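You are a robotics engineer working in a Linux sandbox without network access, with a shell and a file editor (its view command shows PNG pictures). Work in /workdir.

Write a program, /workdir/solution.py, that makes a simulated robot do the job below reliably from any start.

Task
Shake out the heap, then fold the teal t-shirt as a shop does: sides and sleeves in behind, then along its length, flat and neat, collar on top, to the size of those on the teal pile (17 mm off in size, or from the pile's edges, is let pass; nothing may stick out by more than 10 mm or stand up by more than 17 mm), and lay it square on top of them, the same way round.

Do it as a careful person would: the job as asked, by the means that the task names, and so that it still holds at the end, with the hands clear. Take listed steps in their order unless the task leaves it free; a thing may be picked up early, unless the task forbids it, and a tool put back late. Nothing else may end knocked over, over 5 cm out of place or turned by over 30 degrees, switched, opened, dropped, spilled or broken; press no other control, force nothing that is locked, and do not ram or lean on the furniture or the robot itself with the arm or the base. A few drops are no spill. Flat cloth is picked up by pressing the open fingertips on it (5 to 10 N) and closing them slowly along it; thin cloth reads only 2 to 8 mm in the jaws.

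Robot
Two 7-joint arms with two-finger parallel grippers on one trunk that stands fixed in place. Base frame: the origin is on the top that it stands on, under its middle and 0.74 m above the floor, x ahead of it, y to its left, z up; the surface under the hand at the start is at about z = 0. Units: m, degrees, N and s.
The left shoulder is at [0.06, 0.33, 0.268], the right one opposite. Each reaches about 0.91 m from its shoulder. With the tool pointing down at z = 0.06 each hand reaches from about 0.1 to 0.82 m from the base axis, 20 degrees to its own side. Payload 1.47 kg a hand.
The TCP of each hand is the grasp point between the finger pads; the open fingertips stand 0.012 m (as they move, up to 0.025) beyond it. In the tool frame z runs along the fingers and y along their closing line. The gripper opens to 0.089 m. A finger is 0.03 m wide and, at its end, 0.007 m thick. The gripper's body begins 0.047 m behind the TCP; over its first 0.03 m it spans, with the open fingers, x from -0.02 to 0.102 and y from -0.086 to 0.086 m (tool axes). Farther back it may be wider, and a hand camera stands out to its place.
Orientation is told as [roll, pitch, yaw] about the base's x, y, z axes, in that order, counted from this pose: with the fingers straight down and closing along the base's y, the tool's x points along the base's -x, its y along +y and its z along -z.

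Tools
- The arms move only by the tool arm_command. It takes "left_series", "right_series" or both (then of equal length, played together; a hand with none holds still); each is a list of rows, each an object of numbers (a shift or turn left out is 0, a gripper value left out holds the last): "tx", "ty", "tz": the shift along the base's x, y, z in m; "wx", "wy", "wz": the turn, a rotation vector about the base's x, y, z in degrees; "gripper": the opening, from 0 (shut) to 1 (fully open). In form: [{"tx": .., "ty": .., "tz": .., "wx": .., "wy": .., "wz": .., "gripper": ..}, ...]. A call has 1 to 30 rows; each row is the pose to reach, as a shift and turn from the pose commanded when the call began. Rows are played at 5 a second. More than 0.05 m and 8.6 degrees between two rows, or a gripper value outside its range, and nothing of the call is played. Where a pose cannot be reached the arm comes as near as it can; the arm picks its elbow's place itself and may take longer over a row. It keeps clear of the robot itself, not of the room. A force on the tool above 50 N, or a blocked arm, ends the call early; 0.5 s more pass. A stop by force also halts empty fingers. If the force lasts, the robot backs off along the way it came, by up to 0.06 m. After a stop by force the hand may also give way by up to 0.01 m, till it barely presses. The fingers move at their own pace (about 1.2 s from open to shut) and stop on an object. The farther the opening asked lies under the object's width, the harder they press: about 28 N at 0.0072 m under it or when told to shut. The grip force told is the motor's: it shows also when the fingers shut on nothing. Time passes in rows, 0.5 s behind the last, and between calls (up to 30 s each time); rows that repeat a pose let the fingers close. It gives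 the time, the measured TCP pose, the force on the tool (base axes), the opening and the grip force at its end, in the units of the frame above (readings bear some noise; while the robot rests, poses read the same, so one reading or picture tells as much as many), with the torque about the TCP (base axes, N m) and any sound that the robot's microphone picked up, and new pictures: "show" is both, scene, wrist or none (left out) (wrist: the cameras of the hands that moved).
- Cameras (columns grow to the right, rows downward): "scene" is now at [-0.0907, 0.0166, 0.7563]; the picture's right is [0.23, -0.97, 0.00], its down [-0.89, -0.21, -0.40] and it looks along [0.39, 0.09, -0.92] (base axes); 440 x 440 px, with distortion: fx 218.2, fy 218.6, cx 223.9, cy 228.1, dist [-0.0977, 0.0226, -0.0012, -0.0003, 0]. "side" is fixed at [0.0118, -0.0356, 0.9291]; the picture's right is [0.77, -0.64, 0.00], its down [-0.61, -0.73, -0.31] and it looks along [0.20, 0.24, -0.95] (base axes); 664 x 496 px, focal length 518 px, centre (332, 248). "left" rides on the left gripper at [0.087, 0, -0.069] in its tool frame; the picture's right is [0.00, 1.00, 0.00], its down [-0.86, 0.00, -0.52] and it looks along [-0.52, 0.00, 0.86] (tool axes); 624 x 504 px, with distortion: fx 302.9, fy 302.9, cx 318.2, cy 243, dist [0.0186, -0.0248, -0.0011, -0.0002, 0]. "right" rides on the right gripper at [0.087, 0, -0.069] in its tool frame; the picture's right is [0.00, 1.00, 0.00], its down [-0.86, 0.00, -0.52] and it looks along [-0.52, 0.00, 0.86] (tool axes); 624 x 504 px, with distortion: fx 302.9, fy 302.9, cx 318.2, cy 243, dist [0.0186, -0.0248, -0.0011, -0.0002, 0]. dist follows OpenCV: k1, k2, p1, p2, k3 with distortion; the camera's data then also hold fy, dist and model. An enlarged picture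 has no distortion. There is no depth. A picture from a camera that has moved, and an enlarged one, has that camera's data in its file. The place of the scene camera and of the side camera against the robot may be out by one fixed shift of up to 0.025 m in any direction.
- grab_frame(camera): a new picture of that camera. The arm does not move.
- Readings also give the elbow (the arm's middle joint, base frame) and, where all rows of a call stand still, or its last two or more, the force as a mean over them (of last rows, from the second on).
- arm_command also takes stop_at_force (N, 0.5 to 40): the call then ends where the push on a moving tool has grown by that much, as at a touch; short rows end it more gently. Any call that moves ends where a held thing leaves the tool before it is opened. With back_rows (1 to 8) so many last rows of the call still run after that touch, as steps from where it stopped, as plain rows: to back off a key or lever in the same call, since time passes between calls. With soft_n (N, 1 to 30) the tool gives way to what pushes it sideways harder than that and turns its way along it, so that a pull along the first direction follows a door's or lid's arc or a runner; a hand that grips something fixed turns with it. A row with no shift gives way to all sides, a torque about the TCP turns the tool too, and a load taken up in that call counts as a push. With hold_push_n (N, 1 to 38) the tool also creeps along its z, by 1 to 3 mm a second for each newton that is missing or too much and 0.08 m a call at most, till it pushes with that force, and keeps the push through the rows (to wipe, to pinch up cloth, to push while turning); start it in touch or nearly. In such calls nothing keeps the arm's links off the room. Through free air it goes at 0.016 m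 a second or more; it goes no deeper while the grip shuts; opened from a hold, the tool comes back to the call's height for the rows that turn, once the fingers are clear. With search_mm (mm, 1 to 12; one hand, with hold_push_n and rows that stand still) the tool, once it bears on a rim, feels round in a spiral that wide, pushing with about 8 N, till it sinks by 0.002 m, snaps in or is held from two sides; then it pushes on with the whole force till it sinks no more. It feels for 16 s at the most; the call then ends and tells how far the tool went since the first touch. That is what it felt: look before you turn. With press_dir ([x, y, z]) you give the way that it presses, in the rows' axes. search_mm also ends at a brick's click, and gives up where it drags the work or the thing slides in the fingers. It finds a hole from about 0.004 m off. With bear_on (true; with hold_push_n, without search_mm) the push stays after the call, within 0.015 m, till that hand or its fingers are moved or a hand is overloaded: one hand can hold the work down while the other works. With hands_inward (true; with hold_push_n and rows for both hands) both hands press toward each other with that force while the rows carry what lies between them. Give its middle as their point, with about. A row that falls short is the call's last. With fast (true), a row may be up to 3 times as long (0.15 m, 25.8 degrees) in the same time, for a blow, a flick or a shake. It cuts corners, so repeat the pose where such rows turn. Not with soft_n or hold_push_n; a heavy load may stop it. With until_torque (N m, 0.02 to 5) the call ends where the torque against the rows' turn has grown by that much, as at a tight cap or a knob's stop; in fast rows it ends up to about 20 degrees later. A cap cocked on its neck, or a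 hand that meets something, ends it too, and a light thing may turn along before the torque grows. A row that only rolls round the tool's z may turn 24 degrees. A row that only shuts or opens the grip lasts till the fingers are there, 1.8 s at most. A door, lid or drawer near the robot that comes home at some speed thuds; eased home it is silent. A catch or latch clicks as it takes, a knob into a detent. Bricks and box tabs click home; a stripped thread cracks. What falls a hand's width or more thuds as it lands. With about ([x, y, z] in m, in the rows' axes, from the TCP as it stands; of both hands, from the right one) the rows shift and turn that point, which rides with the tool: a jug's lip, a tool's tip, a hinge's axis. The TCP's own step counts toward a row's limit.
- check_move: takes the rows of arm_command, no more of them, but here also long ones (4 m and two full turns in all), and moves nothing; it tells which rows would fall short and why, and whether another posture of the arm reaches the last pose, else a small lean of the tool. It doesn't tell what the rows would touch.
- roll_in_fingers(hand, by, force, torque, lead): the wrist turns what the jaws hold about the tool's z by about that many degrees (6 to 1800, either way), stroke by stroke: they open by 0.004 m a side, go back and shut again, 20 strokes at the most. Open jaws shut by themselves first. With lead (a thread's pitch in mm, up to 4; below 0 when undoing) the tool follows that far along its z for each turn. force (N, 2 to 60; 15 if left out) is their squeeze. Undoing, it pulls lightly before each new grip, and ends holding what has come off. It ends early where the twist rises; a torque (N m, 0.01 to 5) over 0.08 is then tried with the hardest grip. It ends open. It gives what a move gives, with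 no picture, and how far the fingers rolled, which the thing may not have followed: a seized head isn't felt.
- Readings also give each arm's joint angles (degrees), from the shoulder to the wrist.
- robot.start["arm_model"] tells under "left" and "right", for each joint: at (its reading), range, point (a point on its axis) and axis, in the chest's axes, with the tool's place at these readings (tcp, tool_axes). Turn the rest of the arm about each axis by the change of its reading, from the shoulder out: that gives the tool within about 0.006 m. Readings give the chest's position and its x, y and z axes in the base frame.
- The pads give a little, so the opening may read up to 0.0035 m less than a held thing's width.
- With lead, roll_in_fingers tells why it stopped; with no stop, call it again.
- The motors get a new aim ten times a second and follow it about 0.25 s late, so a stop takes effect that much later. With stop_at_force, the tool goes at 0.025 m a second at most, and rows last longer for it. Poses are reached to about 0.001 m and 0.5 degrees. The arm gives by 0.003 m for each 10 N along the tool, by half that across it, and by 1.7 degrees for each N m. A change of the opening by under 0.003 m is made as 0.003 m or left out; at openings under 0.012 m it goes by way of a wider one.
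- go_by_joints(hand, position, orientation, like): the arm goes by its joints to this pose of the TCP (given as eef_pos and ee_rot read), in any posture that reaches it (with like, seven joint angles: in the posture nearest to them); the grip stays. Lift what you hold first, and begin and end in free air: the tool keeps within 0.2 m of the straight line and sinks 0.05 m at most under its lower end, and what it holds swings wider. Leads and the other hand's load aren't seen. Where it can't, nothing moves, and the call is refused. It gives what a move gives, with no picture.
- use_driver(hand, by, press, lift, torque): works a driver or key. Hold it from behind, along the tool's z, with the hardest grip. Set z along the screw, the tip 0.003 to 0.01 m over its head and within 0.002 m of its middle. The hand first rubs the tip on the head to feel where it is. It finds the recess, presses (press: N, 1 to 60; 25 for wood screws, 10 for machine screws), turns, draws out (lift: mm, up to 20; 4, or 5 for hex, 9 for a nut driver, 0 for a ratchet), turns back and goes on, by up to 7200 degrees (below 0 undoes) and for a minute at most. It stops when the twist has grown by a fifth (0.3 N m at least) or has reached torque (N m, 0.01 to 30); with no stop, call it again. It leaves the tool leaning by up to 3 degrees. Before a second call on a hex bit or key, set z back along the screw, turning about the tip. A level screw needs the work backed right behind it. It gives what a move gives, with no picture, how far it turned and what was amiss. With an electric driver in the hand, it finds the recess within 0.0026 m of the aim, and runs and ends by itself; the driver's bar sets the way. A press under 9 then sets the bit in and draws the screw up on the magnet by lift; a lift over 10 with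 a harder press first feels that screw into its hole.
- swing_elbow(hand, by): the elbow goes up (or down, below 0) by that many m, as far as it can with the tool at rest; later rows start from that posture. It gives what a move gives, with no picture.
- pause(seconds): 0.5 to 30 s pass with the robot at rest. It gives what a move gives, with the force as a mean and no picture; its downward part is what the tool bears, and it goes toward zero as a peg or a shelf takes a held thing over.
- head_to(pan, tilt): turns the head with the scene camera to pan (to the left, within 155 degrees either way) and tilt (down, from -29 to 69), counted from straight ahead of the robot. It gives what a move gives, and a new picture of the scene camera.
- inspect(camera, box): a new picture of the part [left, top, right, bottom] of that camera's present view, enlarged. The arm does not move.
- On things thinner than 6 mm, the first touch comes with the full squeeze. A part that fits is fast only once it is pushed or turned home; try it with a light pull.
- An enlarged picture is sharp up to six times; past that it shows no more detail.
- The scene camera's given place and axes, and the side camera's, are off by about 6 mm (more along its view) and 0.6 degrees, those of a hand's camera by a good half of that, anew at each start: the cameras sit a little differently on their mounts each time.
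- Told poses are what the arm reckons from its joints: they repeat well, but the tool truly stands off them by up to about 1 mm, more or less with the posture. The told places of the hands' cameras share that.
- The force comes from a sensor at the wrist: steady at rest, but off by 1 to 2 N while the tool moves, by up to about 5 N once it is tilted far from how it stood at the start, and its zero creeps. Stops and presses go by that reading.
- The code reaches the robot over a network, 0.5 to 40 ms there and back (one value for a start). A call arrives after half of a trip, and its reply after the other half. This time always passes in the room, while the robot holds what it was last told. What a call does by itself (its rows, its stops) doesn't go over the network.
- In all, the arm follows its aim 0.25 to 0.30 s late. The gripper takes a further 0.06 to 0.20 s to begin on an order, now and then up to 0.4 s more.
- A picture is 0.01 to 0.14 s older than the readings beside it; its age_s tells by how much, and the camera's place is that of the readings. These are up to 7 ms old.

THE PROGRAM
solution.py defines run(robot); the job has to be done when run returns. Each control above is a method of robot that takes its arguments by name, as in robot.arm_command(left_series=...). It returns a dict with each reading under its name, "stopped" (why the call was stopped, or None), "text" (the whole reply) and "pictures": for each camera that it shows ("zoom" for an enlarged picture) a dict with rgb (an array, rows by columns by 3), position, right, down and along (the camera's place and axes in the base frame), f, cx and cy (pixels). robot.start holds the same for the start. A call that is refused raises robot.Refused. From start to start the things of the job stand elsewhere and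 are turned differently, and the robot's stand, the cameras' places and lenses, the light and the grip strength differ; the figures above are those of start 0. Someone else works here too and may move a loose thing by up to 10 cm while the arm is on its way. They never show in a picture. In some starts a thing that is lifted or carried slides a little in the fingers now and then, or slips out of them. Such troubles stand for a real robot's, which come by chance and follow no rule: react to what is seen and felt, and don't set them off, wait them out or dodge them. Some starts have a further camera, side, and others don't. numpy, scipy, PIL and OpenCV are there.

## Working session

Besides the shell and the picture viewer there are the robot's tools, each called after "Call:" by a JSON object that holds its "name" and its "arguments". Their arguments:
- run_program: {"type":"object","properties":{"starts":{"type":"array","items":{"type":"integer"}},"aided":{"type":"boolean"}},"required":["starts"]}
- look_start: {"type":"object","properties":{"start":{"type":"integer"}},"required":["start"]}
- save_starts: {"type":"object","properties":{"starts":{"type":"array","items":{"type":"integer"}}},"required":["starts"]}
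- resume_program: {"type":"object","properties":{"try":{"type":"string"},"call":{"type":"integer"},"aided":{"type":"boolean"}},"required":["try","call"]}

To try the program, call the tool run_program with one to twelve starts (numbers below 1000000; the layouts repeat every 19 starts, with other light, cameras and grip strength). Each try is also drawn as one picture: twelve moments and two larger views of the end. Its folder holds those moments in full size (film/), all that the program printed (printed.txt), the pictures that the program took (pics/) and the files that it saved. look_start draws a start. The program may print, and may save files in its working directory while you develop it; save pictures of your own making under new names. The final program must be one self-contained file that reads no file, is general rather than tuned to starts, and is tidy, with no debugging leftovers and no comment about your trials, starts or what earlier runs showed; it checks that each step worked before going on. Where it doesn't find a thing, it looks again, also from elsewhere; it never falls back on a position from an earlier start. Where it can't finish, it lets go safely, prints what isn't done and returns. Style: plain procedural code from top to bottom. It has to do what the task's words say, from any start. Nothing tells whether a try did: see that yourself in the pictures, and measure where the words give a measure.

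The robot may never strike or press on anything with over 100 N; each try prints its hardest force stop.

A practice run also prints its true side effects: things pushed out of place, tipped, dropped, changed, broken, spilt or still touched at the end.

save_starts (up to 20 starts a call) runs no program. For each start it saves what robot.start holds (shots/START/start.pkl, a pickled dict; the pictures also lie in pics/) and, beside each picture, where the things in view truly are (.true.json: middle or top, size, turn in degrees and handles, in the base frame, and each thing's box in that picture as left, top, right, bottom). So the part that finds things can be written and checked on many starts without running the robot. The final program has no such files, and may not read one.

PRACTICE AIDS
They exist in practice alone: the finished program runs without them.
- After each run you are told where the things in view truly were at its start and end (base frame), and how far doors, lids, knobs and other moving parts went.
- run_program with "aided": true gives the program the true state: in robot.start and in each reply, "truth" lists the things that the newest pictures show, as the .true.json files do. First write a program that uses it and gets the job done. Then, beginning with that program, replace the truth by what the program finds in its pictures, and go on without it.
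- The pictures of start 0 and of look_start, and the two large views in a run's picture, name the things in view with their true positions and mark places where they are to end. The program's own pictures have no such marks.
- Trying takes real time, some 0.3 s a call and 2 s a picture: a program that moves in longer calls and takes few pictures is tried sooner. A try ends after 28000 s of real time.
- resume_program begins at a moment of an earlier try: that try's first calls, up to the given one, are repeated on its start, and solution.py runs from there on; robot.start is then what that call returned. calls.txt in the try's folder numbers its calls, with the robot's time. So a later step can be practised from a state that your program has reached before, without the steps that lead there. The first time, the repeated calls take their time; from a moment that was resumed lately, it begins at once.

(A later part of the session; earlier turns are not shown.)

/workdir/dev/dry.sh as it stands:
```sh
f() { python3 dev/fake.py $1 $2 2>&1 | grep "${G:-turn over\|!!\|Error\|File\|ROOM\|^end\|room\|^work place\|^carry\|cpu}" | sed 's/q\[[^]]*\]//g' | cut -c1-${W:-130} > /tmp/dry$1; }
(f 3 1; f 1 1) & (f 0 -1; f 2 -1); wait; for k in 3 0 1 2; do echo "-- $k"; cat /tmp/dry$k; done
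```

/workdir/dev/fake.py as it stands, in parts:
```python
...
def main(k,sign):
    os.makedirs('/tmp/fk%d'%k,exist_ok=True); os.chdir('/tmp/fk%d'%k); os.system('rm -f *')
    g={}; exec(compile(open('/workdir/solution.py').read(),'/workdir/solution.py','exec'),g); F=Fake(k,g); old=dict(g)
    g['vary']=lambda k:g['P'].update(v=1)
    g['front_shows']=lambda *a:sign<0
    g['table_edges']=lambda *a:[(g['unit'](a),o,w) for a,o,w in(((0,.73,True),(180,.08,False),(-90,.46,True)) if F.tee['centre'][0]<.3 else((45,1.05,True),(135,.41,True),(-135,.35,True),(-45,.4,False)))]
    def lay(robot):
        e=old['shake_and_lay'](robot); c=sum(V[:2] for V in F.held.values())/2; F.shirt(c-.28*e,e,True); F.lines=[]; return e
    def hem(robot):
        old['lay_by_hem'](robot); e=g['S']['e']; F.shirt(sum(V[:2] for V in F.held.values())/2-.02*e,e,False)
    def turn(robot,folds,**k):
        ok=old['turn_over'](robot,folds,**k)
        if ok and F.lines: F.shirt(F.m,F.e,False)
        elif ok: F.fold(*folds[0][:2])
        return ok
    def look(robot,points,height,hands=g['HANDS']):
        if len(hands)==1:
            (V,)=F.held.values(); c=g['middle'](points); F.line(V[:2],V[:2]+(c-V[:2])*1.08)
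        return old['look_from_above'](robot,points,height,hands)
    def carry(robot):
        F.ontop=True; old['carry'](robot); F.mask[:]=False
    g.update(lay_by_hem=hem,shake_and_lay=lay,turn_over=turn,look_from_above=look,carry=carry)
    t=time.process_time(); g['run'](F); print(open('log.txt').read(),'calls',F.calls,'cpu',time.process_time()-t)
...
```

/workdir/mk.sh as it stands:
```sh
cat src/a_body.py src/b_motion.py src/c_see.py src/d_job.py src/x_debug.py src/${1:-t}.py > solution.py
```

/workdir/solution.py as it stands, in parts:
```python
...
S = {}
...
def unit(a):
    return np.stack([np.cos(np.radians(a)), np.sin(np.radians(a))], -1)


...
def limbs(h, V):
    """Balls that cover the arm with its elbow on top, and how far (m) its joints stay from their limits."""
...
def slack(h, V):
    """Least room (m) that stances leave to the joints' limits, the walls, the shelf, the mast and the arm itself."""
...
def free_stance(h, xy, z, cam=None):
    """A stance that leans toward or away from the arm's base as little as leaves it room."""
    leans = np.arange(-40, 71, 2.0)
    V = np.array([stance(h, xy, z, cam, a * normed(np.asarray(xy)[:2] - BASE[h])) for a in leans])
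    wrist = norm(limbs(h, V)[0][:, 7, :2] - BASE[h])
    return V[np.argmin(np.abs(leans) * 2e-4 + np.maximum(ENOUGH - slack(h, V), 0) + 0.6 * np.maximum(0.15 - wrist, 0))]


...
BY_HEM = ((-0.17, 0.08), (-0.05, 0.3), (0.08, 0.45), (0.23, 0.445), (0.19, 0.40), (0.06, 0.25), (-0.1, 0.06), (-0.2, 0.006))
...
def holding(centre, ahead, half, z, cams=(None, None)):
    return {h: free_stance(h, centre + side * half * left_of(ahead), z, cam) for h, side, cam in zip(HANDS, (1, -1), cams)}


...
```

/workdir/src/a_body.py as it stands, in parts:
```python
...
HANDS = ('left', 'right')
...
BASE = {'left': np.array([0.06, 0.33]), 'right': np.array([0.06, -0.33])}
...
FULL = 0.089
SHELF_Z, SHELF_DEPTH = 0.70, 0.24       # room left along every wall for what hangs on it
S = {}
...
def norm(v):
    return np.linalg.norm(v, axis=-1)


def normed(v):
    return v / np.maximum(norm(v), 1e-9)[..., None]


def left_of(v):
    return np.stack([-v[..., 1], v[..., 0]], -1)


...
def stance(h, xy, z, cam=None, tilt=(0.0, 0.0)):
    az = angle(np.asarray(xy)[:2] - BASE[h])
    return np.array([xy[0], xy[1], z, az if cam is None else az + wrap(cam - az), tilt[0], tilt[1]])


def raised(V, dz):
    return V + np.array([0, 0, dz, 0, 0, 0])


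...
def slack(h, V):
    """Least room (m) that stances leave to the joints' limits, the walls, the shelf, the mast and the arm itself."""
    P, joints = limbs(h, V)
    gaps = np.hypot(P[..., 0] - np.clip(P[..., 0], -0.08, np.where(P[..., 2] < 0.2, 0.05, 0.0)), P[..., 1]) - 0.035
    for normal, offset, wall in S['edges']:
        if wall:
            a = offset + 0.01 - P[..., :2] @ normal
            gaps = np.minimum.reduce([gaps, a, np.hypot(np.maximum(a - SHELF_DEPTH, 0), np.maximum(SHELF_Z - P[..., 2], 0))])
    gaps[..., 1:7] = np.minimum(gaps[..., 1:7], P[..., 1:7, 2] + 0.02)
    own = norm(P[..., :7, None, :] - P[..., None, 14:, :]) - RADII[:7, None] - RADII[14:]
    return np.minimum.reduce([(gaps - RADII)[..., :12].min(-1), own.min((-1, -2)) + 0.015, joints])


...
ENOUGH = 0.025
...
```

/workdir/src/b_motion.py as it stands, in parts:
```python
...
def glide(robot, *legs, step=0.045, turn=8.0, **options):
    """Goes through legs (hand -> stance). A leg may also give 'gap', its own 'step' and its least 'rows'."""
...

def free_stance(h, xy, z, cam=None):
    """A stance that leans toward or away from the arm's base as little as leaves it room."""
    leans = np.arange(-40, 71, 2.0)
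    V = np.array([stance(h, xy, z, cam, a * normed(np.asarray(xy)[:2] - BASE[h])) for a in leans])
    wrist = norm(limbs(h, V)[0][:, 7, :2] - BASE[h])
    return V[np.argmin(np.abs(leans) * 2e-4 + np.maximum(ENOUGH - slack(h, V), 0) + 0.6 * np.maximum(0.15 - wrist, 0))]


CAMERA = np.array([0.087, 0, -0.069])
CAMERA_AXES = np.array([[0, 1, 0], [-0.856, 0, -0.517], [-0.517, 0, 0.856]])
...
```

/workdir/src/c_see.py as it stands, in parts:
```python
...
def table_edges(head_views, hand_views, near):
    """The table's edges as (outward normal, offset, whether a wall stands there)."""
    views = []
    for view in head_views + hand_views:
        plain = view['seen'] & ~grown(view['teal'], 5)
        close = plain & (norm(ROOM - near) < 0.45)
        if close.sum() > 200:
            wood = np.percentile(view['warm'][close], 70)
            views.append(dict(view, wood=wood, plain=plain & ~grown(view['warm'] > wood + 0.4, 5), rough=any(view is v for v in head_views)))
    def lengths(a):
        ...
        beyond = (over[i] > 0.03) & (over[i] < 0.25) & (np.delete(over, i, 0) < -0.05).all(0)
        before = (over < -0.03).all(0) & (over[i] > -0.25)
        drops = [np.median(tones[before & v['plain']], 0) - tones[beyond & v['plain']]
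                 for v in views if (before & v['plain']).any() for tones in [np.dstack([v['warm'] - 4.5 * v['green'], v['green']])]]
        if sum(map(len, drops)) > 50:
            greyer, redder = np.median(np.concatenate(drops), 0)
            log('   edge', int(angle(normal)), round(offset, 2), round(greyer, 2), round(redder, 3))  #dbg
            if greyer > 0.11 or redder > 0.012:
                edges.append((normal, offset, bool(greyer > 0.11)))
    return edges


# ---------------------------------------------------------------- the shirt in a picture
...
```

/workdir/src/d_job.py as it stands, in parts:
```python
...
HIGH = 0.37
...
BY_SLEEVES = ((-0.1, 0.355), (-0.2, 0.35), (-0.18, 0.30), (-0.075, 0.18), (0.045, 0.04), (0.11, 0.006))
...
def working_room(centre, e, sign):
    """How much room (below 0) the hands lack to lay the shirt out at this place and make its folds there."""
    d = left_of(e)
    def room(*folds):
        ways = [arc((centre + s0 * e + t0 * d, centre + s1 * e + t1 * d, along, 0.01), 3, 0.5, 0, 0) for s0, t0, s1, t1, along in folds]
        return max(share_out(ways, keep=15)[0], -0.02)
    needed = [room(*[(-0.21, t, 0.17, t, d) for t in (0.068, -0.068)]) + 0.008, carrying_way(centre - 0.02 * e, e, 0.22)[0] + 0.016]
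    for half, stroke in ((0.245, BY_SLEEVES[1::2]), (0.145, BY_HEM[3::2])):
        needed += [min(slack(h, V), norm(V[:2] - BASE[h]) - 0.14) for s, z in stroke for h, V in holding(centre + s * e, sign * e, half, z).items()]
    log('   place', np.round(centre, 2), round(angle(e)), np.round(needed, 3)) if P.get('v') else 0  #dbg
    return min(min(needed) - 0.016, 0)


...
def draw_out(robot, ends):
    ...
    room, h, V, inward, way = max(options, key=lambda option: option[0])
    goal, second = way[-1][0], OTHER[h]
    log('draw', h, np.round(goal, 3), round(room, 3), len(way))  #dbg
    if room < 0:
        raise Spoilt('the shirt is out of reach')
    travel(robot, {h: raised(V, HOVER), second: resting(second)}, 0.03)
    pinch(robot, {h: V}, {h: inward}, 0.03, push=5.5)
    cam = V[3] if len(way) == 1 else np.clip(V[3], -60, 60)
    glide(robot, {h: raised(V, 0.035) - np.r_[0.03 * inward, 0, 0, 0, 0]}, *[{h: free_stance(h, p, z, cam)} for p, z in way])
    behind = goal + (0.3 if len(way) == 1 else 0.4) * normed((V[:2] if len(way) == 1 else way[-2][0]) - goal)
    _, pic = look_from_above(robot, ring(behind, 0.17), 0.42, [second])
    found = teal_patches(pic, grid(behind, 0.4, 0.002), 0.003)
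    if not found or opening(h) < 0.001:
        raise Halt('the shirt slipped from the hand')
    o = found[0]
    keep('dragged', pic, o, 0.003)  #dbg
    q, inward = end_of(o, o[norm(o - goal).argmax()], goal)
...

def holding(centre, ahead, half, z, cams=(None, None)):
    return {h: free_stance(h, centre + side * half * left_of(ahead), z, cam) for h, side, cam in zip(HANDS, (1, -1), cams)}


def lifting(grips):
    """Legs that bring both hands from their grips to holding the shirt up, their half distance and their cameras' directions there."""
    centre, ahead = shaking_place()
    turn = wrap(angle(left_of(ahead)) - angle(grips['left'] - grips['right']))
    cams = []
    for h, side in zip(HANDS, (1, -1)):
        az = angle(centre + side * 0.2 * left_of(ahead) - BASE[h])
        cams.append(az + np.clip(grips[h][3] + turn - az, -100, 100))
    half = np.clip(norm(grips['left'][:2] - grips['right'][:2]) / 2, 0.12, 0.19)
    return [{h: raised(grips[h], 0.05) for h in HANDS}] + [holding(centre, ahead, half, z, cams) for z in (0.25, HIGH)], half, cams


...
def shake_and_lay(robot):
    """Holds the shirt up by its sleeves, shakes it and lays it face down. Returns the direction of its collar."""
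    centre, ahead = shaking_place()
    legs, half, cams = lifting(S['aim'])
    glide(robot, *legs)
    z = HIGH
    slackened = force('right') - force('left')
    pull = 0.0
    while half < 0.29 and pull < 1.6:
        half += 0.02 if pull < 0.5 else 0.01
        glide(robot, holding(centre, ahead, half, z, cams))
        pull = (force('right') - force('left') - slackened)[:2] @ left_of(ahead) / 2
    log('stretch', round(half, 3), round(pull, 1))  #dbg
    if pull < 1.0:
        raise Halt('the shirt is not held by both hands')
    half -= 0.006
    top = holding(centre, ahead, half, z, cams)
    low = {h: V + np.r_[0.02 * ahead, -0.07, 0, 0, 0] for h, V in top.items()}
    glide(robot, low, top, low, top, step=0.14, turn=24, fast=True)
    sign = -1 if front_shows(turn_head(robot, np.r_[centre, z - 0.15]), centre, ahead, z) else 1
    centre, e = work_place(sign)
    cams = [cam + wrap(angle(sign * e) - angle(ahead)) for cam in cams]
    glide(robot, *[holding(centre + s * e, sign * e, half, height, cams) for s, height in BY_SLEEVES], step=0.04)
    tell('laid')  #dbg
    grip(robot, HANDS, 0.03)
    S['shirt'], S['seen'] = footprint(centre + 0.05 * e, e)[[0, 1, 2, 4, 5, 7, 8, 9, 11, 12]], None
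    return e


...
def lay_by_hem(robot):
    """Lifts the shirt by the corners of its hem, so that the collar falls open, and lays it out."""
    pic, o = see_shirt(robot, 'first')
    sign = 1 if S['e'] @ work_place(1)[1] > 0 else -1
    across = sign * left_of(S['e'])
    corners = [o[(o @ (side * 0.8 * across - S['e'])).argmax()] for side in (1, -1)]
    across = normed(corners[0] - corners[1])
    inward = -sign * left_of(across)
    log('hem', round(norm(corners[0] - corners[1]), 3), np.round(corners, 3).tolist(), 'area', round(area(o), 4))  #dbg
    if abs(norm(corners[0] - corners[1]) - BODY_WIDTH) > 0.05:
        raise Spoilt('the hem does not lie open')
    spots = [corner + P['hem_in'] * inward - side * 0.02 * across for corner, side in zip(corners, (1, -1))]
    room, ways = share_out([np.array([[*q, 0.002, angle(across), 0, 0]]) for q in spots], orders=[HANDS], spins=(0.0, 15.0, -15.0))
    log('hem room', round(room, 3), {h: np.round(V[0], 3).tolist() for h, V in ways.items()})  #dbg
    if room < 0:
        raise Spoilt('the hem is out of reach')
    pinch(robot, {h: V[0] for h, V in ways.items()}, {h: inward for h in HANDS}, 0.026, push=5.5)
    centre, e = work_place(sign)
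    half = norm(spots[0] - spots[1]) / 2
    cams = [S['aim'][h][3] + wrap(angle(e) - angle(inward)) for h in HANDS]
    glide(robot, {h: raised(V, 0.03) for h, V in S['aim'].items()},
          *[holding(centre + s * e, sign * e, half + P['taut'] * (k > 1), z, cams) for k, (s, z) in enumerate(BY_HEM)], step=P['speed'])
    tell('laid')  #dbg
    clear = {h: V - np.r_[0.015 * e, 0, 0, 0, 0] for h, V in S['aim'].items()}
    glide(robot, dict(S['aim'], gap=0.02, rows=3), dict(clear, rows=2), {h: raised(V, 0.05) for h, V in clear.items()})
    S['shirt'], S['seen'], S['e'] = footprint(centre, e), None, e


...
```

```bash
cd /workdir; grep "place\|edge" /tmp/fk0/log.txt | head -60; cat > /tmp/d1.py <<'E'
import numpy as np
g={}; exec(open('/workdir/solution.py').read(),g)
globals().update(g)
S['edges']=[(unit(a),o,w) for a,o,w in ((0,.73,True),(180,.08,False),(-90,.46,True))]
for h,y in (('right',-0.23),('left',.23),('right',-.15),('left',.15)):
  for x,z in ((.41,.37),(.33,.355),(.23,.35),(.25,.3),(.355,.18),(.26,.08),(.38,.3),(.51,.45),(.66,.445),(.62,.4),(.2,.445),(.24,.4),(.35,.45)):
    V=free_stance(h,np.array([x,y]),z)
    P,j=limbs(h,V)
    print(h,x,y,z,'lean',np.round(V[4:],0),'slack',round(slack(h,V),3),'joints',round(j,3),'wrist',P[7].round(2),'elbow',P[11].round(2))
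E
python3 /tmp/d1.py
```

```text
   place [0.44 0.  ] 0 [0.024 0.027 0.059 0.01  0.128 0.034 0.066 0.066 0.025 0.021 0.13  0.03
   place [0.45 0.  ] 0 [0.026 0.027 0.068 0.008 0.131 0.038 0.064 0.064 0.031 0.021 0.119 0.031
   place [ 0.45 -0.01] 0 [0.025 0.027 0.072 0.008 0.131 0.039 0.064 0.064 0.031 0.021 0.12  0.03
   place [0.45 0.01] 0 [0.025 0.027 0.064 0.008 0.131 0.036 0.064 0.064 0.031 0.022 0.119 0.032
   place [0.43 0.  ] 0 [0.022 0.027 0.05  0.01  0.12  0.03  0.064 0.064 0.027 0.02  0.136 0.029
work place 1 [0.43 0.  ] 0 -0.063
   place [0.43 0.  ] -180 [ 0.03   0.029  0.025  0.025  0.12   0.049  0.029  0.029  0.086 -0.016
   place [0.44 0.  ] -180 [ 0.028  0.029  0.029  0.026  0.109  0.05   0.032  0.032  0.092 -0.016
   place [ 0.44 -0.01] -180 [ 0.028  0.029  0.029  0.025  0.11   0.05   0.035  0.029  0.1   -0.017
   place [0.44 0.01] -180 [ 0.028  0.029  0.029  0.026  0.109  0.05   0.029  0.035  0.084 -0.015
   place [0.42 0.  ] -180 [ 0.028  0.029  0.026  0.025  0.127  0.048  0.026  0.026  0.08  -0.016
   place [ 0.42 -0.03] 170 [ 0.017  0.029  0.025  0.025  0.09   0.047  0.036  0.027  0.092 -0.016
   place [0.42 0.03] -170 [ 0.017  0.022  0.025  0.025  0.126  0.055  0.027  0.036  0.085 -0.016
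   place [0.4  0.03] -170 [ 0.015  0.019  0.026  0.025  0.127  0.051  0.028  0.036  0.076 -0.017
   place [ 0.4  -0.03] 170 [ 0.015  0.029  0.026  0.025  0.11   0.048  0.036  0.028  0.085 -0.016
   place [0.43 0.01] -170 [ 0.018  0.022  0.028  0.029  0.126  0.056  0.034  0.037  0.101 -0.023
   place [ 0.43 -0.01] 170 [ 0.018  0.029  0.029  0.027  0.079  0.047  0.037  0.034  0.085 -0.015
   place [ 0.43 -0.05] 170 [ 0.018  0.029  0.029  0.027  0.08   0.047  0.038  0.03   0.114 -0.019
   place [0.43 0.05] -170 [ 0.018  0.026  0.028  0.029  0.126  0.058  0.03   0.038  0.073 -0.013
   place [0.38 0.03] -170 [ 0.014  0.017  0.029  0.021  0.128  0.049  0.03   0.029  0.069 -0.019
   place [ 0.38 -0.03] 170 [ 0.006  0.029  0.028  0.026  0.127  0.05   0.029  0.03   0.073 -0.016
   place [ 0.41 -0.06] 160 [ 0.033  0.029  0.027  0.027  0.064  0.053  0.04   0.034  0.108 -0.016
   place [0.41 0.06] -160 [ 0.033  0.011  0.035  0.027  0.13   0.064  0.034  0.04   0.083 -0.014
   place [0.39 0.06] -160 [ 0.015  0.008  0.036  0.028  0.128  0.06   0.022  0.038  0.071 -0.015
   place [ 0.39 -0.06] 160 [ 0.025  0.029  0.028  0.025  0.084  0.056  0.038  0.022  0.094 -0.016
   place [0.41 0.04] -160 [ 0.015  0.009  0.035  0.027  0.13   0.063  0.033  0.04   0.071 -0.023
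   place [ 0.41 -0.04] 160 [ 0.027  0.029  0.027  0.027  0.063  0.053  0.04   0.033  0.094 -0.015
   place [ 0.41 -0.08] 160 [ 0.032  0.029  0.027  0.025  0.065  0.053  0.041  0.026  0.122 -0.016
   place [0.41 0.08] -160 [ 0.032  0.013  0.035  0.027  0.13   0.065  0.026  0.041  0.07  -0.012
   place [0.37 0.06] -160 [ 0.001  0.005  0.039  0.025  0.112  0.056  0.005  0.037  0.059 -0.018
   place [ 0.37 -0.06] 160 [ 0.014  0.029  0.025  0.026  0.105  0.054  0.037  0.005  0.08  -0.016
   place [ 0.37 -0.09] 150 [ 0.032  0.029  0.025  0.006  0.074  0.06   0.043 -0.016  0.111 -0.016
   place [ 0.39 -0.08] 150 [ 0.025  0.029  0.027  0.016  0.053  0.06   0.045  0.006  0.119 -0.015
   place [ 0.4  -0.06] 150 [ 0.026  0.029  0.022  0.025  0.042  0.05   0.045  0.026  0.114 -0.012
   place [ 0.39 -0.1 ] 150 [ 0.016  0.029  0.027 -0.001  0.054  0.05   0.046 -0.006  0.132 -0.016
   place [ 0.37 -0.07] 150 [ 0.027  0.029  0.025  0.023  0.073  0.053  0.042 -0.002  0.097 -0.014
   place [ 0.35 -0.11] 140 [ 0.011  0.028  0.027 -0.02   0.07   0.051  0.048 -0.026  0.129 -0.014
   place [ 0.37 -0.09] 140 [ 0.008  0.028  0.028 -0.005  0.048  0.056  0.05   0.001  0.132 -0.006
   place [ 0.39 -0.08] 140 [-0.     0.028  0.021  0.004  0.027  0.048  0.052  0.02   0.143  0.003
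   place [ 0.4  -0.06] 140 [0.005 0.028 0.016 0.025 0.028 0.035 0.053 0.026 0.133 0.023 0.143 0.025
   place [ 0.35 -0.09] 140 [ 0.015  0.028  0.026 -0.005  0.069  0.05   0.047 -0.008  0.116 -0.018
work place -1 [ 0.4  -0.06] 140 -0.087
right 0.41 -0.23 0.37 lean [17.  5.] slack 0.024 joints 0.152 wrist [ 0.27 -0.27  0.61] elbow [-0.06 -0.36  0.54]
right 0.33 -0.23 0.355 lean [0. 0.] slack 0.013 joints 0.142 wrist [ 0.26 -0.26  0.63] elbow [-0.06 -0.37  0.54]
right 0.23 -0.23 0.35 lean [-24. -14.] slack 0.011 joints 0.158 wrist [ 0.27 -0.21  0.63] elbow [-0.02 -0.38  0.55]
right 0.25 -0.23 0.3 lean [-25. -13.] slack 0.019 joints 0.158 wrist [ 0.29 -0.21  0.58] elbow [-0.02 -0.37  0.55]
right 0.355 -0.23 0.18 lean [0. 0.] slack 0.027 joints 0.124 wrist [ 0.28 -0.25  0.45] elbow [-0.04 -0.36  0.55]
right 0.26 -0.23 0.08 lean [-16.  -8.] slack 0.027 joints 0.067 wrist [ 0.26 -0.23  0.37] elbow [-0.01 -0.36  0.56]
right 0.38 -0.23 0.3 lean [2. 1.] slack 0.026 joints 0.158 wrist [ 0.3  -0.25  0.57] elbow [-0.03 -0.36  0.55]
right 0.51 -0.23 0.45 lean [51. 11.] slack 0.025 joints 0.059 wrist [ 0.26 -0.28  0.57] elbow [-0.08 -0.36  0.53]
right 0.66 -0.23 0.445 lean [55.  9.] slack 0.02 joints 0.025 wrist [ 0.4  -0.27  0.55] elbow [ 0.06 -0.33  0.57]
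right 0.62 -0.23 0.4 lean [49.  9.] slack 0.025 joints 0.033 wrist [ 0.38 -0.27  0.53] elbow [ 0.03 -0.33  0.56]
right 0.2 -0.23 0.445 lean [44. 31.] slack 0.013 joints 0.013 wrist [-0.01 -0.38  0.56] elbow [ 0.26 -0.19  0.43]
right 0.24 -0.23 0.4 lean [-35. -19.] slack -0.009 joints 0.14 wrist [ 0.33 -0.18  0.67] elbow [ 0.04 -0.34  0.56]
right 0.35 -0.23 0.45 lean [-38. -13.] slack -0.04 joints 0.036 wrist [ 0.45 -0.2   0.72] elbow [ 0.16 -0.3   0.55]
left 0.41 0.23 0.37 lean [ 0. -0.] slack 0.061 joints 0.158 wrist [0.34 0.25 0.64] elbow [0.01 0.34 0.56]
left 0.33 0.23 0.355 lean [ 0. -0.] slack 0.138 joints 0.142 wrist [0.26 0.26 0.63] elbow [-0.06  0.37  0.54]
left 0.23 0.23 0.35 lean [-9.  5.] slack 0.085 joints 0.085 wrist [0.19 0.25 0.63] elbow [-0.09  0.42  0.51]
left 0.25 0.23 0.3 lean [-4.  2.] slack 0.082 joints 0.082 wrist [0.19 0.26 0.58] elbow [-0.11  0.42  0.5 ]
left 0.355 0.23 0.18 lean [ 0. -0.] slack 0.124 joints 0.124 wrist [0.28 0.25 0.45] elbow [-0.04  0.36  0.55]
left 0.26 0.23 0.08 lean [-9.  4.] slack 0.03 joints 0.03 wrist [0.22 0.25 0.36] elbow [-0.05  0.38  0.54]
left 0.38 0.23 0.3 lean [ 0. -0.] slack 0.131 joints 0.158 wrist [0.31 0.25 0.57] elbow [-0.03  0.36  0.55]
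left 0.51 0.23 0.45 lean [23. -5.] slack 0.032 joints 0.144 wrist [0.35 0.27 0.67] elbow [0.02 0.34 0.56]
left 0.66 0.23 0.445 lean [49. -8.] slack 0.03 joints 0.051 wrist [0.42 0.27 0.57] elbow [0.07 0.33 0.57]
left 0.62 0.23 0.4 lean [35. -6.] slack 0.03 joints 0.091 wrist [0.41 0.27 0.58] elbow [0.07 0.33 0.57]
left 0.2 0.23 0.445 lean [-11.   8.] slack 0.079 joints 0.079 wrist [0.18 0.24 0.73] elbow [-0.05  0.41  0.53]
left 0.24 0.23 0.4 lean [-5.  3.] slack 0.079 joints 0.079 wrist [0.19 0.26 0.68] elbow [-0.08  0.41  0.52]
left 0.35 0.23 0.45 lean [ 0. -0.] slack 0.1 joints 0.136 wrist [0.28 0.25 0.72] elbow [-0.01  0.36  0.56]
right 0.41 -0.15 0.37 lean [16.  8.] slack 0.016 joints 0.152 wrist [ 0.28 -0.21  0.61] elbow [-0.02 -0.37  0.55]
right 0.33 -0.15 0.355 lean [-2. -1.] slack 0.01 joints 0.158 wrist [ 0.27 -0.19  0.63] elbow [-0.01 -0.38  0.55]
right 0.23 -0.15 0.35 lean [-16. -17.] slack 0.005 joints 0.158 wrist [ 0.25 -0.13  0.64] elbow [ 0.01 -0.38  0.56]
right 0.25 -0.15 0.3 lean [-17. -17.] slack 0.015 joints 0.158 wrist [ 0.27 -0.13  0.59] elbow [ 0.02 -0.37  0.56]
right 0.355 -0.15 0.18 lean [0. 0.] slack 0.026 joints 0.129 wrist [ 0.29 -0.19  0.45] elbow [ 0.   -0.36  0.56]
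right 0.26 -0.15 0.08 lean [-10.  -9.] slack 0.03 joints 0.09 wrist [ 0.24 -0.17  0.37] elbow [ 0.03 -0.36  0.56]
right 0.38 -0.15 0.3 lean [3. 2.] slack 0.021 joints 0.158 wrist [ 0.3  -0.19  0.57] elbow [-0.   -0.37  0.56]
right 0.51 -0.15 0.45 lean [46. 19.] slack 0.018 joints 0.062 wrist [ 0.28 -0.24  0.58] elbow [-0.04 -0.37  0.54]
right 0.66 -0.15 0.445 lean [54. 16.] slack 0.02 joints 0.025 wrist [ 0.41 -0.22  0.55] elbow [ 0.08 -0.33  0.57]
right 0.62 -0.15 0.4 lean [48. 15.] slack 0.025 joints 0.033 wrist [ 0.38 -0.23  0.53] elbow [ 0.05 -0.33  0.57]
right 0.2 -0.15 0.445 lean [-25. -32.] slack -0.016 joints 0.091 wrist [ 0.26 -0.07  0.71] elbow [ 0.07 -0.32  0.57]
right 0.24 -0.15 0.4 lean [-16. -16.] slack -0.01 joints 0.147 wrist [ 0.25 -0.14  0.69] elbow [ 0.02 -0.37  0.56]
right 0.35 -0.15 0.45 lean [-29. -18.] slack -0.009 joints 0.025 wrist [ 0.41 -0.11  0.73] elbow [ 0.16 -0.27  0.54]
left 0.41 0.15 0.37 lean [ 0. -0.] slack 0.061 joints 0.155 wrist [0.34 0.18 0.64] elbow [0.04 0.34 0.56]
left 0.33 0.15 0.355 lean [ 0. -0.] slack 0.138 joints 0.158 wrist [0.27 0.19 0.63] elbow [-0.02  0.38  0.55]
left 0.23 0.15 0.35 lean [ 0. -0.] slack 0.102 joints 0.102 wrist [0.18 0.21 0.62] elbow [-0.05  0.45  0.52]
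left 0.25 0.15 0.3 lean [ 0. -0.] slack 0.116 joints 0.116 wrist [0.19 0.2  0.57] elbow [-0.06  0.44  0.52]
left 0.355 0.15 0.18 lean [ 0. -0.] slack 0.129 joints 0.129 wrist [0.29 0.19 0.45] elbow [0.   0.36 0.56]
left 0.26 0.15 0.08 lean [ 0. -0.] slack 0.035 joints 0.035 wrist [0.2  0.2  0.35] elbow [-0.01  0.39  0.55]
left 0.38 0.15 0.3 lean [ 0. -0.] slack 0.131 joints 0.158 wrist [0.31 0.19 0.57] elbow [0.01 0.36 0.56]
left 0.51 0.15 0.45 lean [22. -9.] slack 0.027 joints 0.13 wrist [0.36 0.21 0.67] elbow [0.05 0.34 0.57]
left 0.66 0.15 0.445 lean [ 48. -14.] slack 0.028 joints 0.052 wrist [0.42 0.22 0.57] elbow [0.09 0.32 0.56]
left 0.62 0.15 0.4 lean [ 34. -11.] slack 0.029 joints 0.091 wrist [0.42 0.21 0.58] elbow [0.09 0.32 0.56]
left 0.2 0.15 0.445 lean [ 0. -0.] slack 0.082 joints 0.082 wrist [0.15 0.21 0.72] elbow [-0.03  0.44  0.53]
left 0.24 0.15 0.4 lean [ 0. -0.] slack 0.109 joints 0.109 wrist [0.19 0.2  0.67] elbow [-0.04  0.43  0.53]
left 0.35 0.15 0.45 lean [ 0. -0.] slack 0.1 joints 0.12 wrist [0.29 0.19 0.72] elbow [0.02 0.36 0.56]
```

```bash
cd /workdir; for d in runs/018_* runs/019_* runs/020_*; do echo $d $(grep "edge" $d/log.txt | sed 's/ *edge/|/' | tr '\n' ' '); done
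```

```text
runs/018_start0 | 0 0.72 0.25 0.027 | 90 0.97 0.35 0.022 | 180 0.1 -0.09 0.04 | -90 0.45 0.38 0.02
runs/018_start1 | 45 1.05 0.3 0.022 | 135 0.4 0.31 0.012 | -135 0.35 0.32 0.022 | -45 0.4 -0.08 0.031
runs/018_start10 | 0 0.71 0.3 0.017 | 90 0.95 0.04 0.0 | 180 0.11 -0.04 0.029 | -90 0.46 0.27 0.025
runs/018_start12 | 0 0.73 0.3 0.017 | 90 0.49 0.02 -0.002 | 180 0.08 -0.01 0.032 | -90 0.46 0.39 0.025
runs/018_start13 | 0 0.73 0.29 0.018 | 90 0.93 0.37 0.026 | -179 0.08 -0.03 0.03 | -89 0.48 0.26 0.017
runs/018_start2 | 45 1.07 0.31 0.018 | 135 0.41 0.28 0.012 | -135 0.35 0.25 0.029 | -45 0.4 -0.07 0.027
runs/018_start3 | 0 0.72 0.29 0.019 | 90 0.94 0.02 0.01 | 180 0.09 -0.09 0.042 | -90 0.47 0.27 0.03
runs/019_start0 | 0 0.72 0.25 0.027 | 90 0.97 0.36 0.023 | 180 0.1 -0.09 0.039 | -90 0.45 0.38 0.02
runs/019_start1 | 45 1.05 0.3 0.022 | 135 0.4 0.31 0.012 | -135 0.35 0.31 0.022 | -45 0.4 -0.08 0.031
runs/019_start10 | 0 0.71 0.3 0.017 | 90 0.95 0.04 0.0 | 180 0.11 -0.04 0.029 | -90 0.46 0.27 0.025
runs/019_start2 | 45 1.07 0.31 0.018 | 135 0.41 0.28 0.012 | -135 0.35 0.25 0.029 | -45 0.4 -0.07 0.027
runs/019_start3 | 0 0.72 0.29 0.02 | 90 0.94 0.02 0.011 | 180 0.09 -0.09 0.042 | -90 0.47 0.27 0.03
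runs/019_start5 | 0 0.73 0.29 0.016 | 90 0.42 0.03 -0.001 | 180 0.07 0.02 0.039 | -90 0.46 0.3 0.021
runs/019_start6 | 0 0.71 0.38 0.014 | 89 0.41 0.03 -0.005 | 179 0.08 0.07 0.035 | -90 0.47 0.37 0.021
runs/019_start9 | 0 0.74 0.28 0.015 | 90 0.4 0.02 -0.002 | -179 0.07 -0.02 0.031 | -89 0.46 0.28 0.017
runs/020_start0 | 0 0.72 0.25 0.027 | 90 0.97 0.22 0.027 | 180 0.1 -0.09 0.04 | -90 0.45 0.38 0.02
runs/020_start1 | 45 1.05 0.3 0.022 | 135 0.4 0.31 0.012 | -135 0.35 0.32 0.022 | -45 0.4 -0.08 0.031
runs/020_start10 | 0 0.71 0.3 0.017 | 90 0.95 0.04 0.0 | 180 0.11 -0.04 0.029 | -90 0.46 0.28 0.025
runs/020_start2 | 45 1.07 0.31 0.018 | 135 0.41 0.28 0.012 | -135 0.35 0.25 0.029 | -45 0.4 -0.07 0.027
runs/020_start3 | 0 0.72 0.29 0.02 | 90 0.94 0.02 0.01 | 180 0.09 -0.09 0.042 | -90 0.47 0.27 0.03
runs/020_start6 | 0 0.71 0.39 0.014 | 89 0.41 0.03 -0.005 | 179 0.08 0.07 0.035 | -90 0.47 0.37 0.021
```

```bash
cd /workdir; python3 - <<'E'
import re
p='src/a_body.py'; s=open(p).read()
s=s.replace("# room left along every wall for what hangs on it","# room left along the wall behind the table for what hangs on it")
s=s.replace("""            gaps = np.minimum.reduce([gaps, a, np.hypot(np.maximum(a - SHELF_DEPTH, 0), np.maximum(SHELF_Z - P[..., 2], 0))])
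""","""            shelf = np.hypot(np.maximum(a - SHELF_DEPTH, 0), np.maximum(SHELF_Z - P[..., 2], 0))
            gaps = np.minimum.reduce([gaps, a, shelf if wall == 'back' else a])
""")
open(p,'w').write(s)
p='src/c_see.py'; s=open(p).read()
s=s.replace("""                edges.append((normal, offset, bool(greyer > 0.11)))
    return edges
""","""                edges.append((normal, offset, bool(greyer > 0.11)))
    backs = [wall and any(not w and n @ normal < -0.9 and o + offset < 1.0 for n, o, w in edges) for normal, offset, wall in edges]
    return [(normal, offset, wall and ('back' if back or not any(backs) else 'end')) for (normal, offset, wall), back in zip(edges, backs)]
""")
s=s.replace("(outward normal, offset, whether a wall stands there).","(outward normal, offset, wall). A wall is the one at the table's 'back' or one at an 'end'.")
open(p,'w').write(s)
p='dev/fake.py'; s=open(p).read()
s=s.replace("((0,.73,True),(180,.08,False),(-90,.46,True))","((0,.72,'back'),(180,.08,False),(-90,.46,'end'))").replace("((45,1.05,True),(135,.41,True),(-135,.35,True),(-45,.4,False))","((45,1.05,'end'),(135,.41,'back'),(-135,.35,'end'),(-45,.4,False))")
open(p,'w').write(s)
E
sh mk.sh; sh dev/dry.sh; grep -h "place" /tmp/fk0/log.txt /tmp/fk2/log.txt | tr -d '\n' | sed 's/   place/\nplace/g;s/work place/\nWORK/g' | tr -s ' ' | head -40
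```

```text
-- 3
work place 1 [0.44 0.  ] 0 -0.057
both ends: room -0.027 {'right': [0.07, -0.01, 0.0, 37.62, -31.68, -24.42], 'left': [0.25, 0.13, 0.0, 36.71, -8.02, -5.98]}
hem room 0.025 {'left': [0.285, 0.14, 0.002, -90.0, 0.0, 0.0], 'right': [0.285, -0.14, 0.002, 90.0, 0.0, 0.0]}
      ROOM [ 0.017 -0.001  0.06 ] 66.70000000000002 ['run', 'work', 'hem', 'lay_by_hem', 'glide']
   travel room 0.003 2
      ROOM [ 0.029 -0.004  0.06 ] 68.60000000000002 ['see_shirt', 'look', 'look_from_above', 'travel', 'glide']
turn over: room 0.025 {'left': ([0.544, 0.199, 0.001, 0.0, 0.0, 0.0], [0.544, -0.041, 0.012, 0.0, 0.0, 0.0]), 'right': ([0.241, 0.
turn over: room 0.025 {'right': ([0.543, -0.196, 0.001, 0.0, 0.0, 0.0], [0.543, 0.034, 0.012, 0.0, 0.0, 0.0]), 'left': ([0.24, -0.
turn over: room 0.001 {'left': ([0.225, 0.067, 0.001, 90.0, 6.0, -20.0], [0.605, 0.067, 0.016, 90.0, -0.0, -20.0]), 'right': ([0.2
turn over: room 0.025 {'right': ([0.225, -0.001, 0.001, 90.0, 6.0, 0.0], [0.605, -0.001, 0.016, 90.0, 0.0, 0.0])}
carry left 0.002 [0.408, -0.001, 0.001, -90.0, 0.0, 0.0] [-0.019, 0.515, 0.046, 86.112, 33.496, -23.325]
      ROOM [-0.004  0.051  0.287] 140.0 ['run', 'work', 'carry', 'carry', 'glide']
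end t 170.9 | l [0.377, 0.513, 0.225] F0.0 gap 0.089  | r [0.425, -0.349, 0.225] F0.0 gap 0.089 
 calls 72 cpu 8.300147621
-- 0
work place 1 [0.44 0.  ] 0 -0.057
both ends: room -0.029 {'right': [0.07, -0.01, 0.0, 37.81, -31.6, -24.52], 'left': [0.24, 0.13, 0.0, 38.28, -7.85, -6.19]}
work place -1 [0.42 0.  ] -180 -0.057
hem room 0.025 {'left': [0.576, 0.14, 0.002, -90.0, 0.0, 0.0], 'right': [0.576, -0.14, 0.002, 90.0, 0.0, 0.0]}
turn over: room 0.025 {'right': ([0.318, -0.197, 0.001, 0.0, 0.0, 0.0], [0.318, 0.04, 0.012, 0.0, 0.0, 0.0]), 'left': ([0.619, -0.
turn over: room 0.025 {'left': ([0.318, 0.198, 0.001, 0.0, 0.0, 0.0], [0.318, -0.036, 0.012, 0.0, 0.0, 0.0]), 'right': ([0.62, 0.1
turn over: room 0.021 {'right': ([0.635, -0.067, 0.001, -90.0, -6.0, -0.0], [0.262, -0.067, 0.016, -90.0, 0.0, 0.0]), 'left': ([0.
carry left 0.012 [0.455, 0.001, 0.001, 90.0, 0.0, 0.0] [0.011, 0.537, 0.046, 81.089, 32.409, -19.253]
end t 169.7 | l [0.377, 0.513, 0.225] F0.0 gap 0.089  | r [0.425, -0.349, 0.225] F0.0 gap 0.089 
 calls 72 cpu 8.791037918
-- 1
work place 1 [0.49 0.28] -30 -0.071
both ends: room 0.018 {'left': [0.38, 0.32, 0.0, -20.62, 0.0, 0.0], 'right': [0.58, 0.25, 0.0, 39.8, 23.05, 19.2]}
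hem room 0.025 {'left': [0.422, 0.476, 0.002, 60.345, 0.0, 0.0], 'right': [0.286, 0.237, 0.002, 60.345, 0.0, 0.0]}
turn over: room -0.377 {'left': ([0.678, 0.399, 0.001, -30.0, 0.0, -0.0], [0.56, 0.196, 0.012, -30.0, 0.0, 0.0]), 'right': ([0.394
turn over: room 0.025 {'left': ([0.678, 0.399, 0.001, -30.0, 0.0, -0.0], [0.589, 0.18, 0.012, -30.0, 0.0, 0.0])}
turn over: room -0.003 {'left': ([0.481, 0.058, 0.001, -30.0, 0.0, 0.0], [0.591, 0.248, 0.012, -30.0, 0.0, 0.0]), 'right': ([0.242
turn over: room 0.025 {'left': ([0.481, 0.058, 0.001, -30.0, 0.0, 0.0], [0.618, 0.233, 0.012, -30.0, 0.0, 0.0])}
!! Spoilt the sides are not folded in evenly
end t 86.6 | l [0.377, 0.513, 0.225] F0.0 gap 0.089  | r [0.425, -0.349, 0.225] F0.0 gap 0.089 
 calls 43 cpu 3.449002234
-- 2
work place 1 [0.49 0.28] -30 -0.071
both ends: room 0.018 {'left': [0.38, 0.32, 0.0, -20.44, 0.0, 0.0], 'right': [0.59, 0.24, 0.0, 39.97, 22.99, 19.27]}
work place -1 [0.47 0.31] 150 -0.071
hem room 0.025 {'left': [0.674, 0.355, 0.002, 60.701, 0.0, 0.0], 'right': [0.537, 0.112, 0.002, 60.701, 0.0, 0.0]}
      ROOM [-0.014  0.03   0.013] 43.7 ['run', 'work', 'hem', 'lay_by_hem', 'glide']
turn over: room -0.239 {'left': ([0.282, 0.191, 0.001, -30.0, 0.0, 0.0], [0.4, 0.394, 0.012, -30.0, 0.0, 0.0]), 'right': ([0.566, 
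turn over: room 0.025 {'left': ([0.282, 0.191, 0.001, -30.0, -8.66, 5.0], [0.371, 0.41, 0.012, -30.0, 0.0, 0.0])}
turn over: room -0.396 {'left': ([0.479, 0.532, 0.001, -30.0, 0.0, -0.0], [0.369, 0.342, 0.012, -30.0, 0.0, 0.0]), 'right': ([0.71
turn over: room 0.025 {'left': ([0.479, 0.532, 0.001, -30.0, 0.0, -0.0], [0.343, 0.357, 0.012, -30.0, 0.0, 0.0])}
!! Spoilt the sides are not folded in evenly
end t 83.8 | l [0.377, 0.513, 0.225] F0.0 gap 0.089  | r [0.425, -0.349, 0.225] F0.0 gap 0.089 
 calls 43 cpu 3.419843361

place [0.44 0. ] 0 [0.024 0.027 0.059 0.027 0.128 0.034 0.064 0.064 0.031 0.031 0.12 0.08
WORK 1 [0.44 0. ] 0 -0.057
place [0.43 0. ] -180 [0.028 0.029 0.029 0.029 0.11 0.068 0.029 0.029 0.086 0.028 0.158 0.027
place [0.44 0. ] -180 [0.018 0.029 0.029 0.029 0.099 0.07 0.032 0.032 0.092 0.026 0.157 0.032
place [ 0.44 -0.01] -180 [0.018 0.029 0.029 0.029 0.1 0.068 0.035 0.029 0.1 0.028 0.157 0.031
place [0.44 0.01] -180 [0.018 0.029 0.029 0.029 0.099 0.071 0.029 0.035 0.084 0.032 0.158 0.034
place [0.42 0. ] -180 [0.028 0.029 0.025 0.025 0.12 0.067 0.026 0.026 0.08 0.03 0.158 0.025
WORK -1 [0.42 0. ] -180 -0.057
place [0.49 0.28] -30 [0.033 0.031 0.027 0.065 0.08 0.128 0.064 0.073 0.033 0.032 0.099 0.052
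WORK 1 [0.49 0.28] -30 -0.071
place [0.47 0.31] 150 [0.033 0.029 0.029 0.041 0.074 0.135 0.067 0.071 0.024 0.031 0.038 0.05
WORK -1 [0.47 0.31] 150 -0.071
```

```bash
cd /workdir; cat > /tmp/d1.py <<'E'
import numpy as np
g={}; exec(open('/workdir/solution.py').read(),g)
globals().update(g)
S['edges']=[(unit(a),o,w) for a,o,w in ((45,1.05,'end'),(135,.41,'back'),(-135,.35,'end'),(-45,.4,False))]
c=np.array([.47,.31]); e=unit(150.)
prev=None
for s,z in BY_HEM:
    H=holding(c+s*e,-e,.148,z,(60.7,60.7))
    V=H['left'];P,j=limbs('left',V)
    print(s,z,np.round(V,2),round(slack('left',V),3),round(j,3),P[7].round(2), None if prev is None else np.round(slack('left',np.linspace(prev,V,6)),3))
    prev=V
E
python3 /tmp/d1.py
```

```text
-0.17 0.08 [ 0.69  0.35  0.08 60.7   0.    0.  ] 0.083 0.083 [0.62 0.35 0.35] None
-0.05 0.3 [ 0.59  0.41  0.3  60.7   0.    0.  ] 0.075 0.096 [0.51 0.4  0.57] [0.083 0.095 0.102 0.104 0.095 0.075]
0.08 0.45 [  0.47   0.48   0.45  60.7  -11.3   -4.04] 0.022 0.025 [0.45 0.46 0.73] [0.075 0.058 0.045 0.034 0.026 0.022]
0.23 0.445 [ 0.34  0.55  0.44 60.7  39.36 30.84] 0.023 0.046 [0.15 0.4  0.57] [ 0.022 -0.011 -0.012  0.004  0.009  0.023]
0.19 0.4 [ 0.38  0.53  0.4  60.7  23.63 15.03] 0.025 0.129 [0.23 0.44 0.61] [0.023 0.019 0.018 0.018 0.021 0.025]
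0.06 0.25 [ 0.49  0.47  0.25 60.7   0.    0.  ] 0.038 0.146 [0.42 0.45 0.52] [0.025 0.024 0.019 0.018 0.024 0.038]
-0.1 0.06 [6.30e-01 3.90e-01 6.00e-02 6.07e+01 0.00e+00 0.00e+00] 0.102 0.102 [0.55 0.38 0.33] [0.038 0.061 0.072 0.091 0.109 0.102]
-0.2 0.006 [7.20e-01 3.40e-01 1.00e-02 6.07e+01 0.00e+00 0.00e+00] 0.064 0.064 [0.64 0.34 0.28] [0.102 0.103 0.105 0.097 0.08  0.064]
```

```bash
cd /workdir; python3 - <<'E'
p='src/b_motion.py'; s=open(p).read()
a=s.index("def free_stance"); b=s.index("CAMERA = ")
s=s[:a]+'''def through(marks, spacing=0.04):
    """Places along the straight lines through some marks."""
    marks = np.array(marks, float)
    return np.vstack([marks[0]] + [np.linspace(a, b, int(norm(b - a) / spacing) + 2)[1:] for a, b in zip(marks, marks[1:])])


def free_way(h, points, cam=None):
    """Stances at these places that lean toward or away from the arm's base as little and as evenly as leaves it room."""
    leans = np.arange(-40, 71, 2.0)
    V = np.array([[stance(h, p, p[2], cam)] * len(leans) for p in points])
    V[..., 4:] = leans[:, None] * normed(V[..., :2] - BASE[h])
    wrist = norm(limbs(h, V)[0][..., 7, :2] - BASE[h])
    costs = np.abs(leans) * 2e-4 + 2 * np.maximum(ENOUGH - slack(h, V), 0) + 0.6 * np.maximum(0.15 - wrist, 0)
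    change = 3e-4 * np.maximum(np.abs(leans[:, None] - leans) - 6, 0) ** 2
    for k in range(1, len(V)):
        costs[k] += (costs[k - 1] + change).min(1)
    best = [costs[-1].argmin()]
    for k in range(len(V) - 2, -1, -1):
        best.insert(0, (costs[k] + change[best[0]]).argmin())
    return V[np.arange(len(V)), best]


'''+s[b:]
open(p,'w').write(s)
p='src/d_job.py'; s=open(p).read()
s=s.replace("""for s, z in stroke for h, V in holding(centre + s * e, sign * e, half, z).items()]""","""for s, z in stroke for h, V in holding([(centre + s * e, z)], sign * e, half)[0].items()]""")
s=s.replace("""*[{h: free_stance(h, p, z, cam)} for p, z in way])""","""*[{h: W} for W in free_way(h, through([np.r_[p, z] for p, z in way], 0.09), cam)])""")
s=s.replace("""def holding(centre, ahead, half, z, cams=(None, None)):
    return {h: free_stance(h, centre + side * half * left_of(ahead), z, cam) for h, side, cam in zip(HANDS, (1, -1), cams)}
""",'''def holding(marks, ahead, half, cams=(None, None), spacing=0.04):
    """Legs for both hands, side by side, through marks (place, height)."""
    points = through([np.r_[p, z] for p, z in marks], spacing)
    ways = [free_way(h, points + np.r_[side * half * left_of(ahead), 0], cam) for h, side, cam in zip(HANDS, (1, -1), cams)]
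    return [dict(zip(HANDS, pair)) for pair in zip(*ways)]
''')
s=s.replace("[holding(centre, ahead, half, z, cams) for z in (0.25, HIGH)], half, cams","holding([(centre, 0.25), (centre, HIGH)], ahead, half, cams, 0.2), half, cams")
s=s.replace("glide(robot, holding(centre, ahead, half, z, cams))","glide(robot, *holding([(centre, z)], ahead, half, cams))")
s=s.replace("top = holding(centre, ahead, half, z, cams)\n","top = holding([(centre, z)], ahead, half, cams)[0]\n")
s=s.replace("glide(robot, *[holding(centre + s * e, sign * e, half, height, cams) for s, height in BY_SLEEVES], step=0.04)","glide(robot, *holding([(centre + s * e, height) for s, height in BY_SLEEVES], sign * e, half, cams), step=0.049)")
s=s.replace("""    glide(robot, {h: raised(V, 0.03) for h, V in S['aim'].items()},
          *[holding(centre + s * e, sign * e, half + P['taut'] * (k > 1), z, cams) for k, (s, z) in enumerate(BY_HEM)], step=P['speed'])
""","""    glide(robot, {h: raised(V, 0.03) for h, V in S['aim'].items()},
          *holding([(centre + s * e, z) for s, z in BY_HEM], sign * e, half + P['taut'], cams, P['speed']), step=0.049)
""")
open(p,'w').write(s)
E
grep -n "free_stance\|holding(" src/*.py | cut -c1-160; sh mk.sh; G='!!\|Error\|File\|ROOM\|^end\|travel room\|^work place\|cpu' sh dev/dry.sh
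```

```text
src/d_job.py:184:        needed += [min(slack(h, V), norm(V[:2] - BASE[h]) - 0.14) for s, z in stroke for h, V in holding([(centre + s * e, z)], sign * e, half)
src/d_job.py:299:def holding(marks, ahead, half, cams=(None, None), spacing=0.04):
src/d_job.py:315:    return [{h: raised(grips[h], 0.05) for h in HANDS}] + holding([(centre, 0.25), (centre, HIGH)], ahead, half, cams, 0.2), half, cams
src/d_job.py:345:        glide(robot, *holding([(centre, z)], ahead, half, cams))
src/d_job.py:351:    top = holding([(centre, z)], ahead, half, cams)[0]
src/d_job.py:357:    glide(robot, *holding([(centre + s * e, height) for s, height in BY_SLEEVES], sign * e, half, cams), step=0.049)
src/d_job.py:390:          *holding([(centre + s * e, z) for s, z in BY_HEM], sign * e, half + P['taut'], cams, P['speed']), step=0.049)
src/x_first.py:8:    return {h: free_stance(h, m + s * w * d, z, cams[h]) for h, s in zip(HANDS, (1, -1))}
src/x_first.py:33:    glide(robot, {'left': raised(V, 0.035) - np.r_[0.03 * d, 0, 0, 0, 0]}, {'left': free_stance('left', goal, 0.06, V[3])})
src/x_first.py:202:        V = free_stance(h, p, z, cam)
-- 3
work place 1 [0.44 0.  ] 0 -0.057
      ROOM [ 0.017 -0.001  0.06 ] 67.10000000000002 ['run', 'work', 'hem', 'lay_by_hem', 'glide']
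   travel room 0.003 2
      ROOM [ 0.029 -0.004  0.06 ] 69.00000000000003 ['see_shirt', 'look', 'look_from_above', 'travel', 'glide']
      ROOM [-0.004  0.051  0.287] 140.4 ['run', 'work', 'carry', 'carry', 'glide']
end t 171.3 | l [0.377, 0.513, 0.225] F0.0 gap 0.089  | r [0.425, -0.349, 0.225] F0.0 gap 0.089 
 calls 72 cpu 8.022464432
-- 0
work place 1 [0.44 0.  ] 0 -0.057
work place -1 [0.42 0.  ] -180 -0.057
end t 169.5 | l [0.377, 0.513, 0.225] F0.0 gap 0.089  | r [0.425, -0.349, 0.225] F0.0 gap 0.089 
 calls 72 cpu 8.385104054000001
-- 1
work place 1 [0.49 0.28] -30 -0.071
!! Spoilt the sides are not folded in evenly
end t 88.4 | l [0.377, 0.513, 0.225] F0.0 gap 0.089  | r [0.425, -0.349, 0.225] F0.0 gap 0.089 
 calls 43 cpu 3.595727058
-- 2
work place 1 [0.49 0.28] -30 -0.071
work place -1 [0.47 0.31] 150 -0.071
!! Spoilt the sides are not folded in evenly
end t 85.8 | l [0.377, 0.513, 0.225] F0.0 gap 0.089  | r [0.425, -0.349, 0.225] F0.0 gap 0.089 
 calls 43 cpu 3.6008650559999995
```

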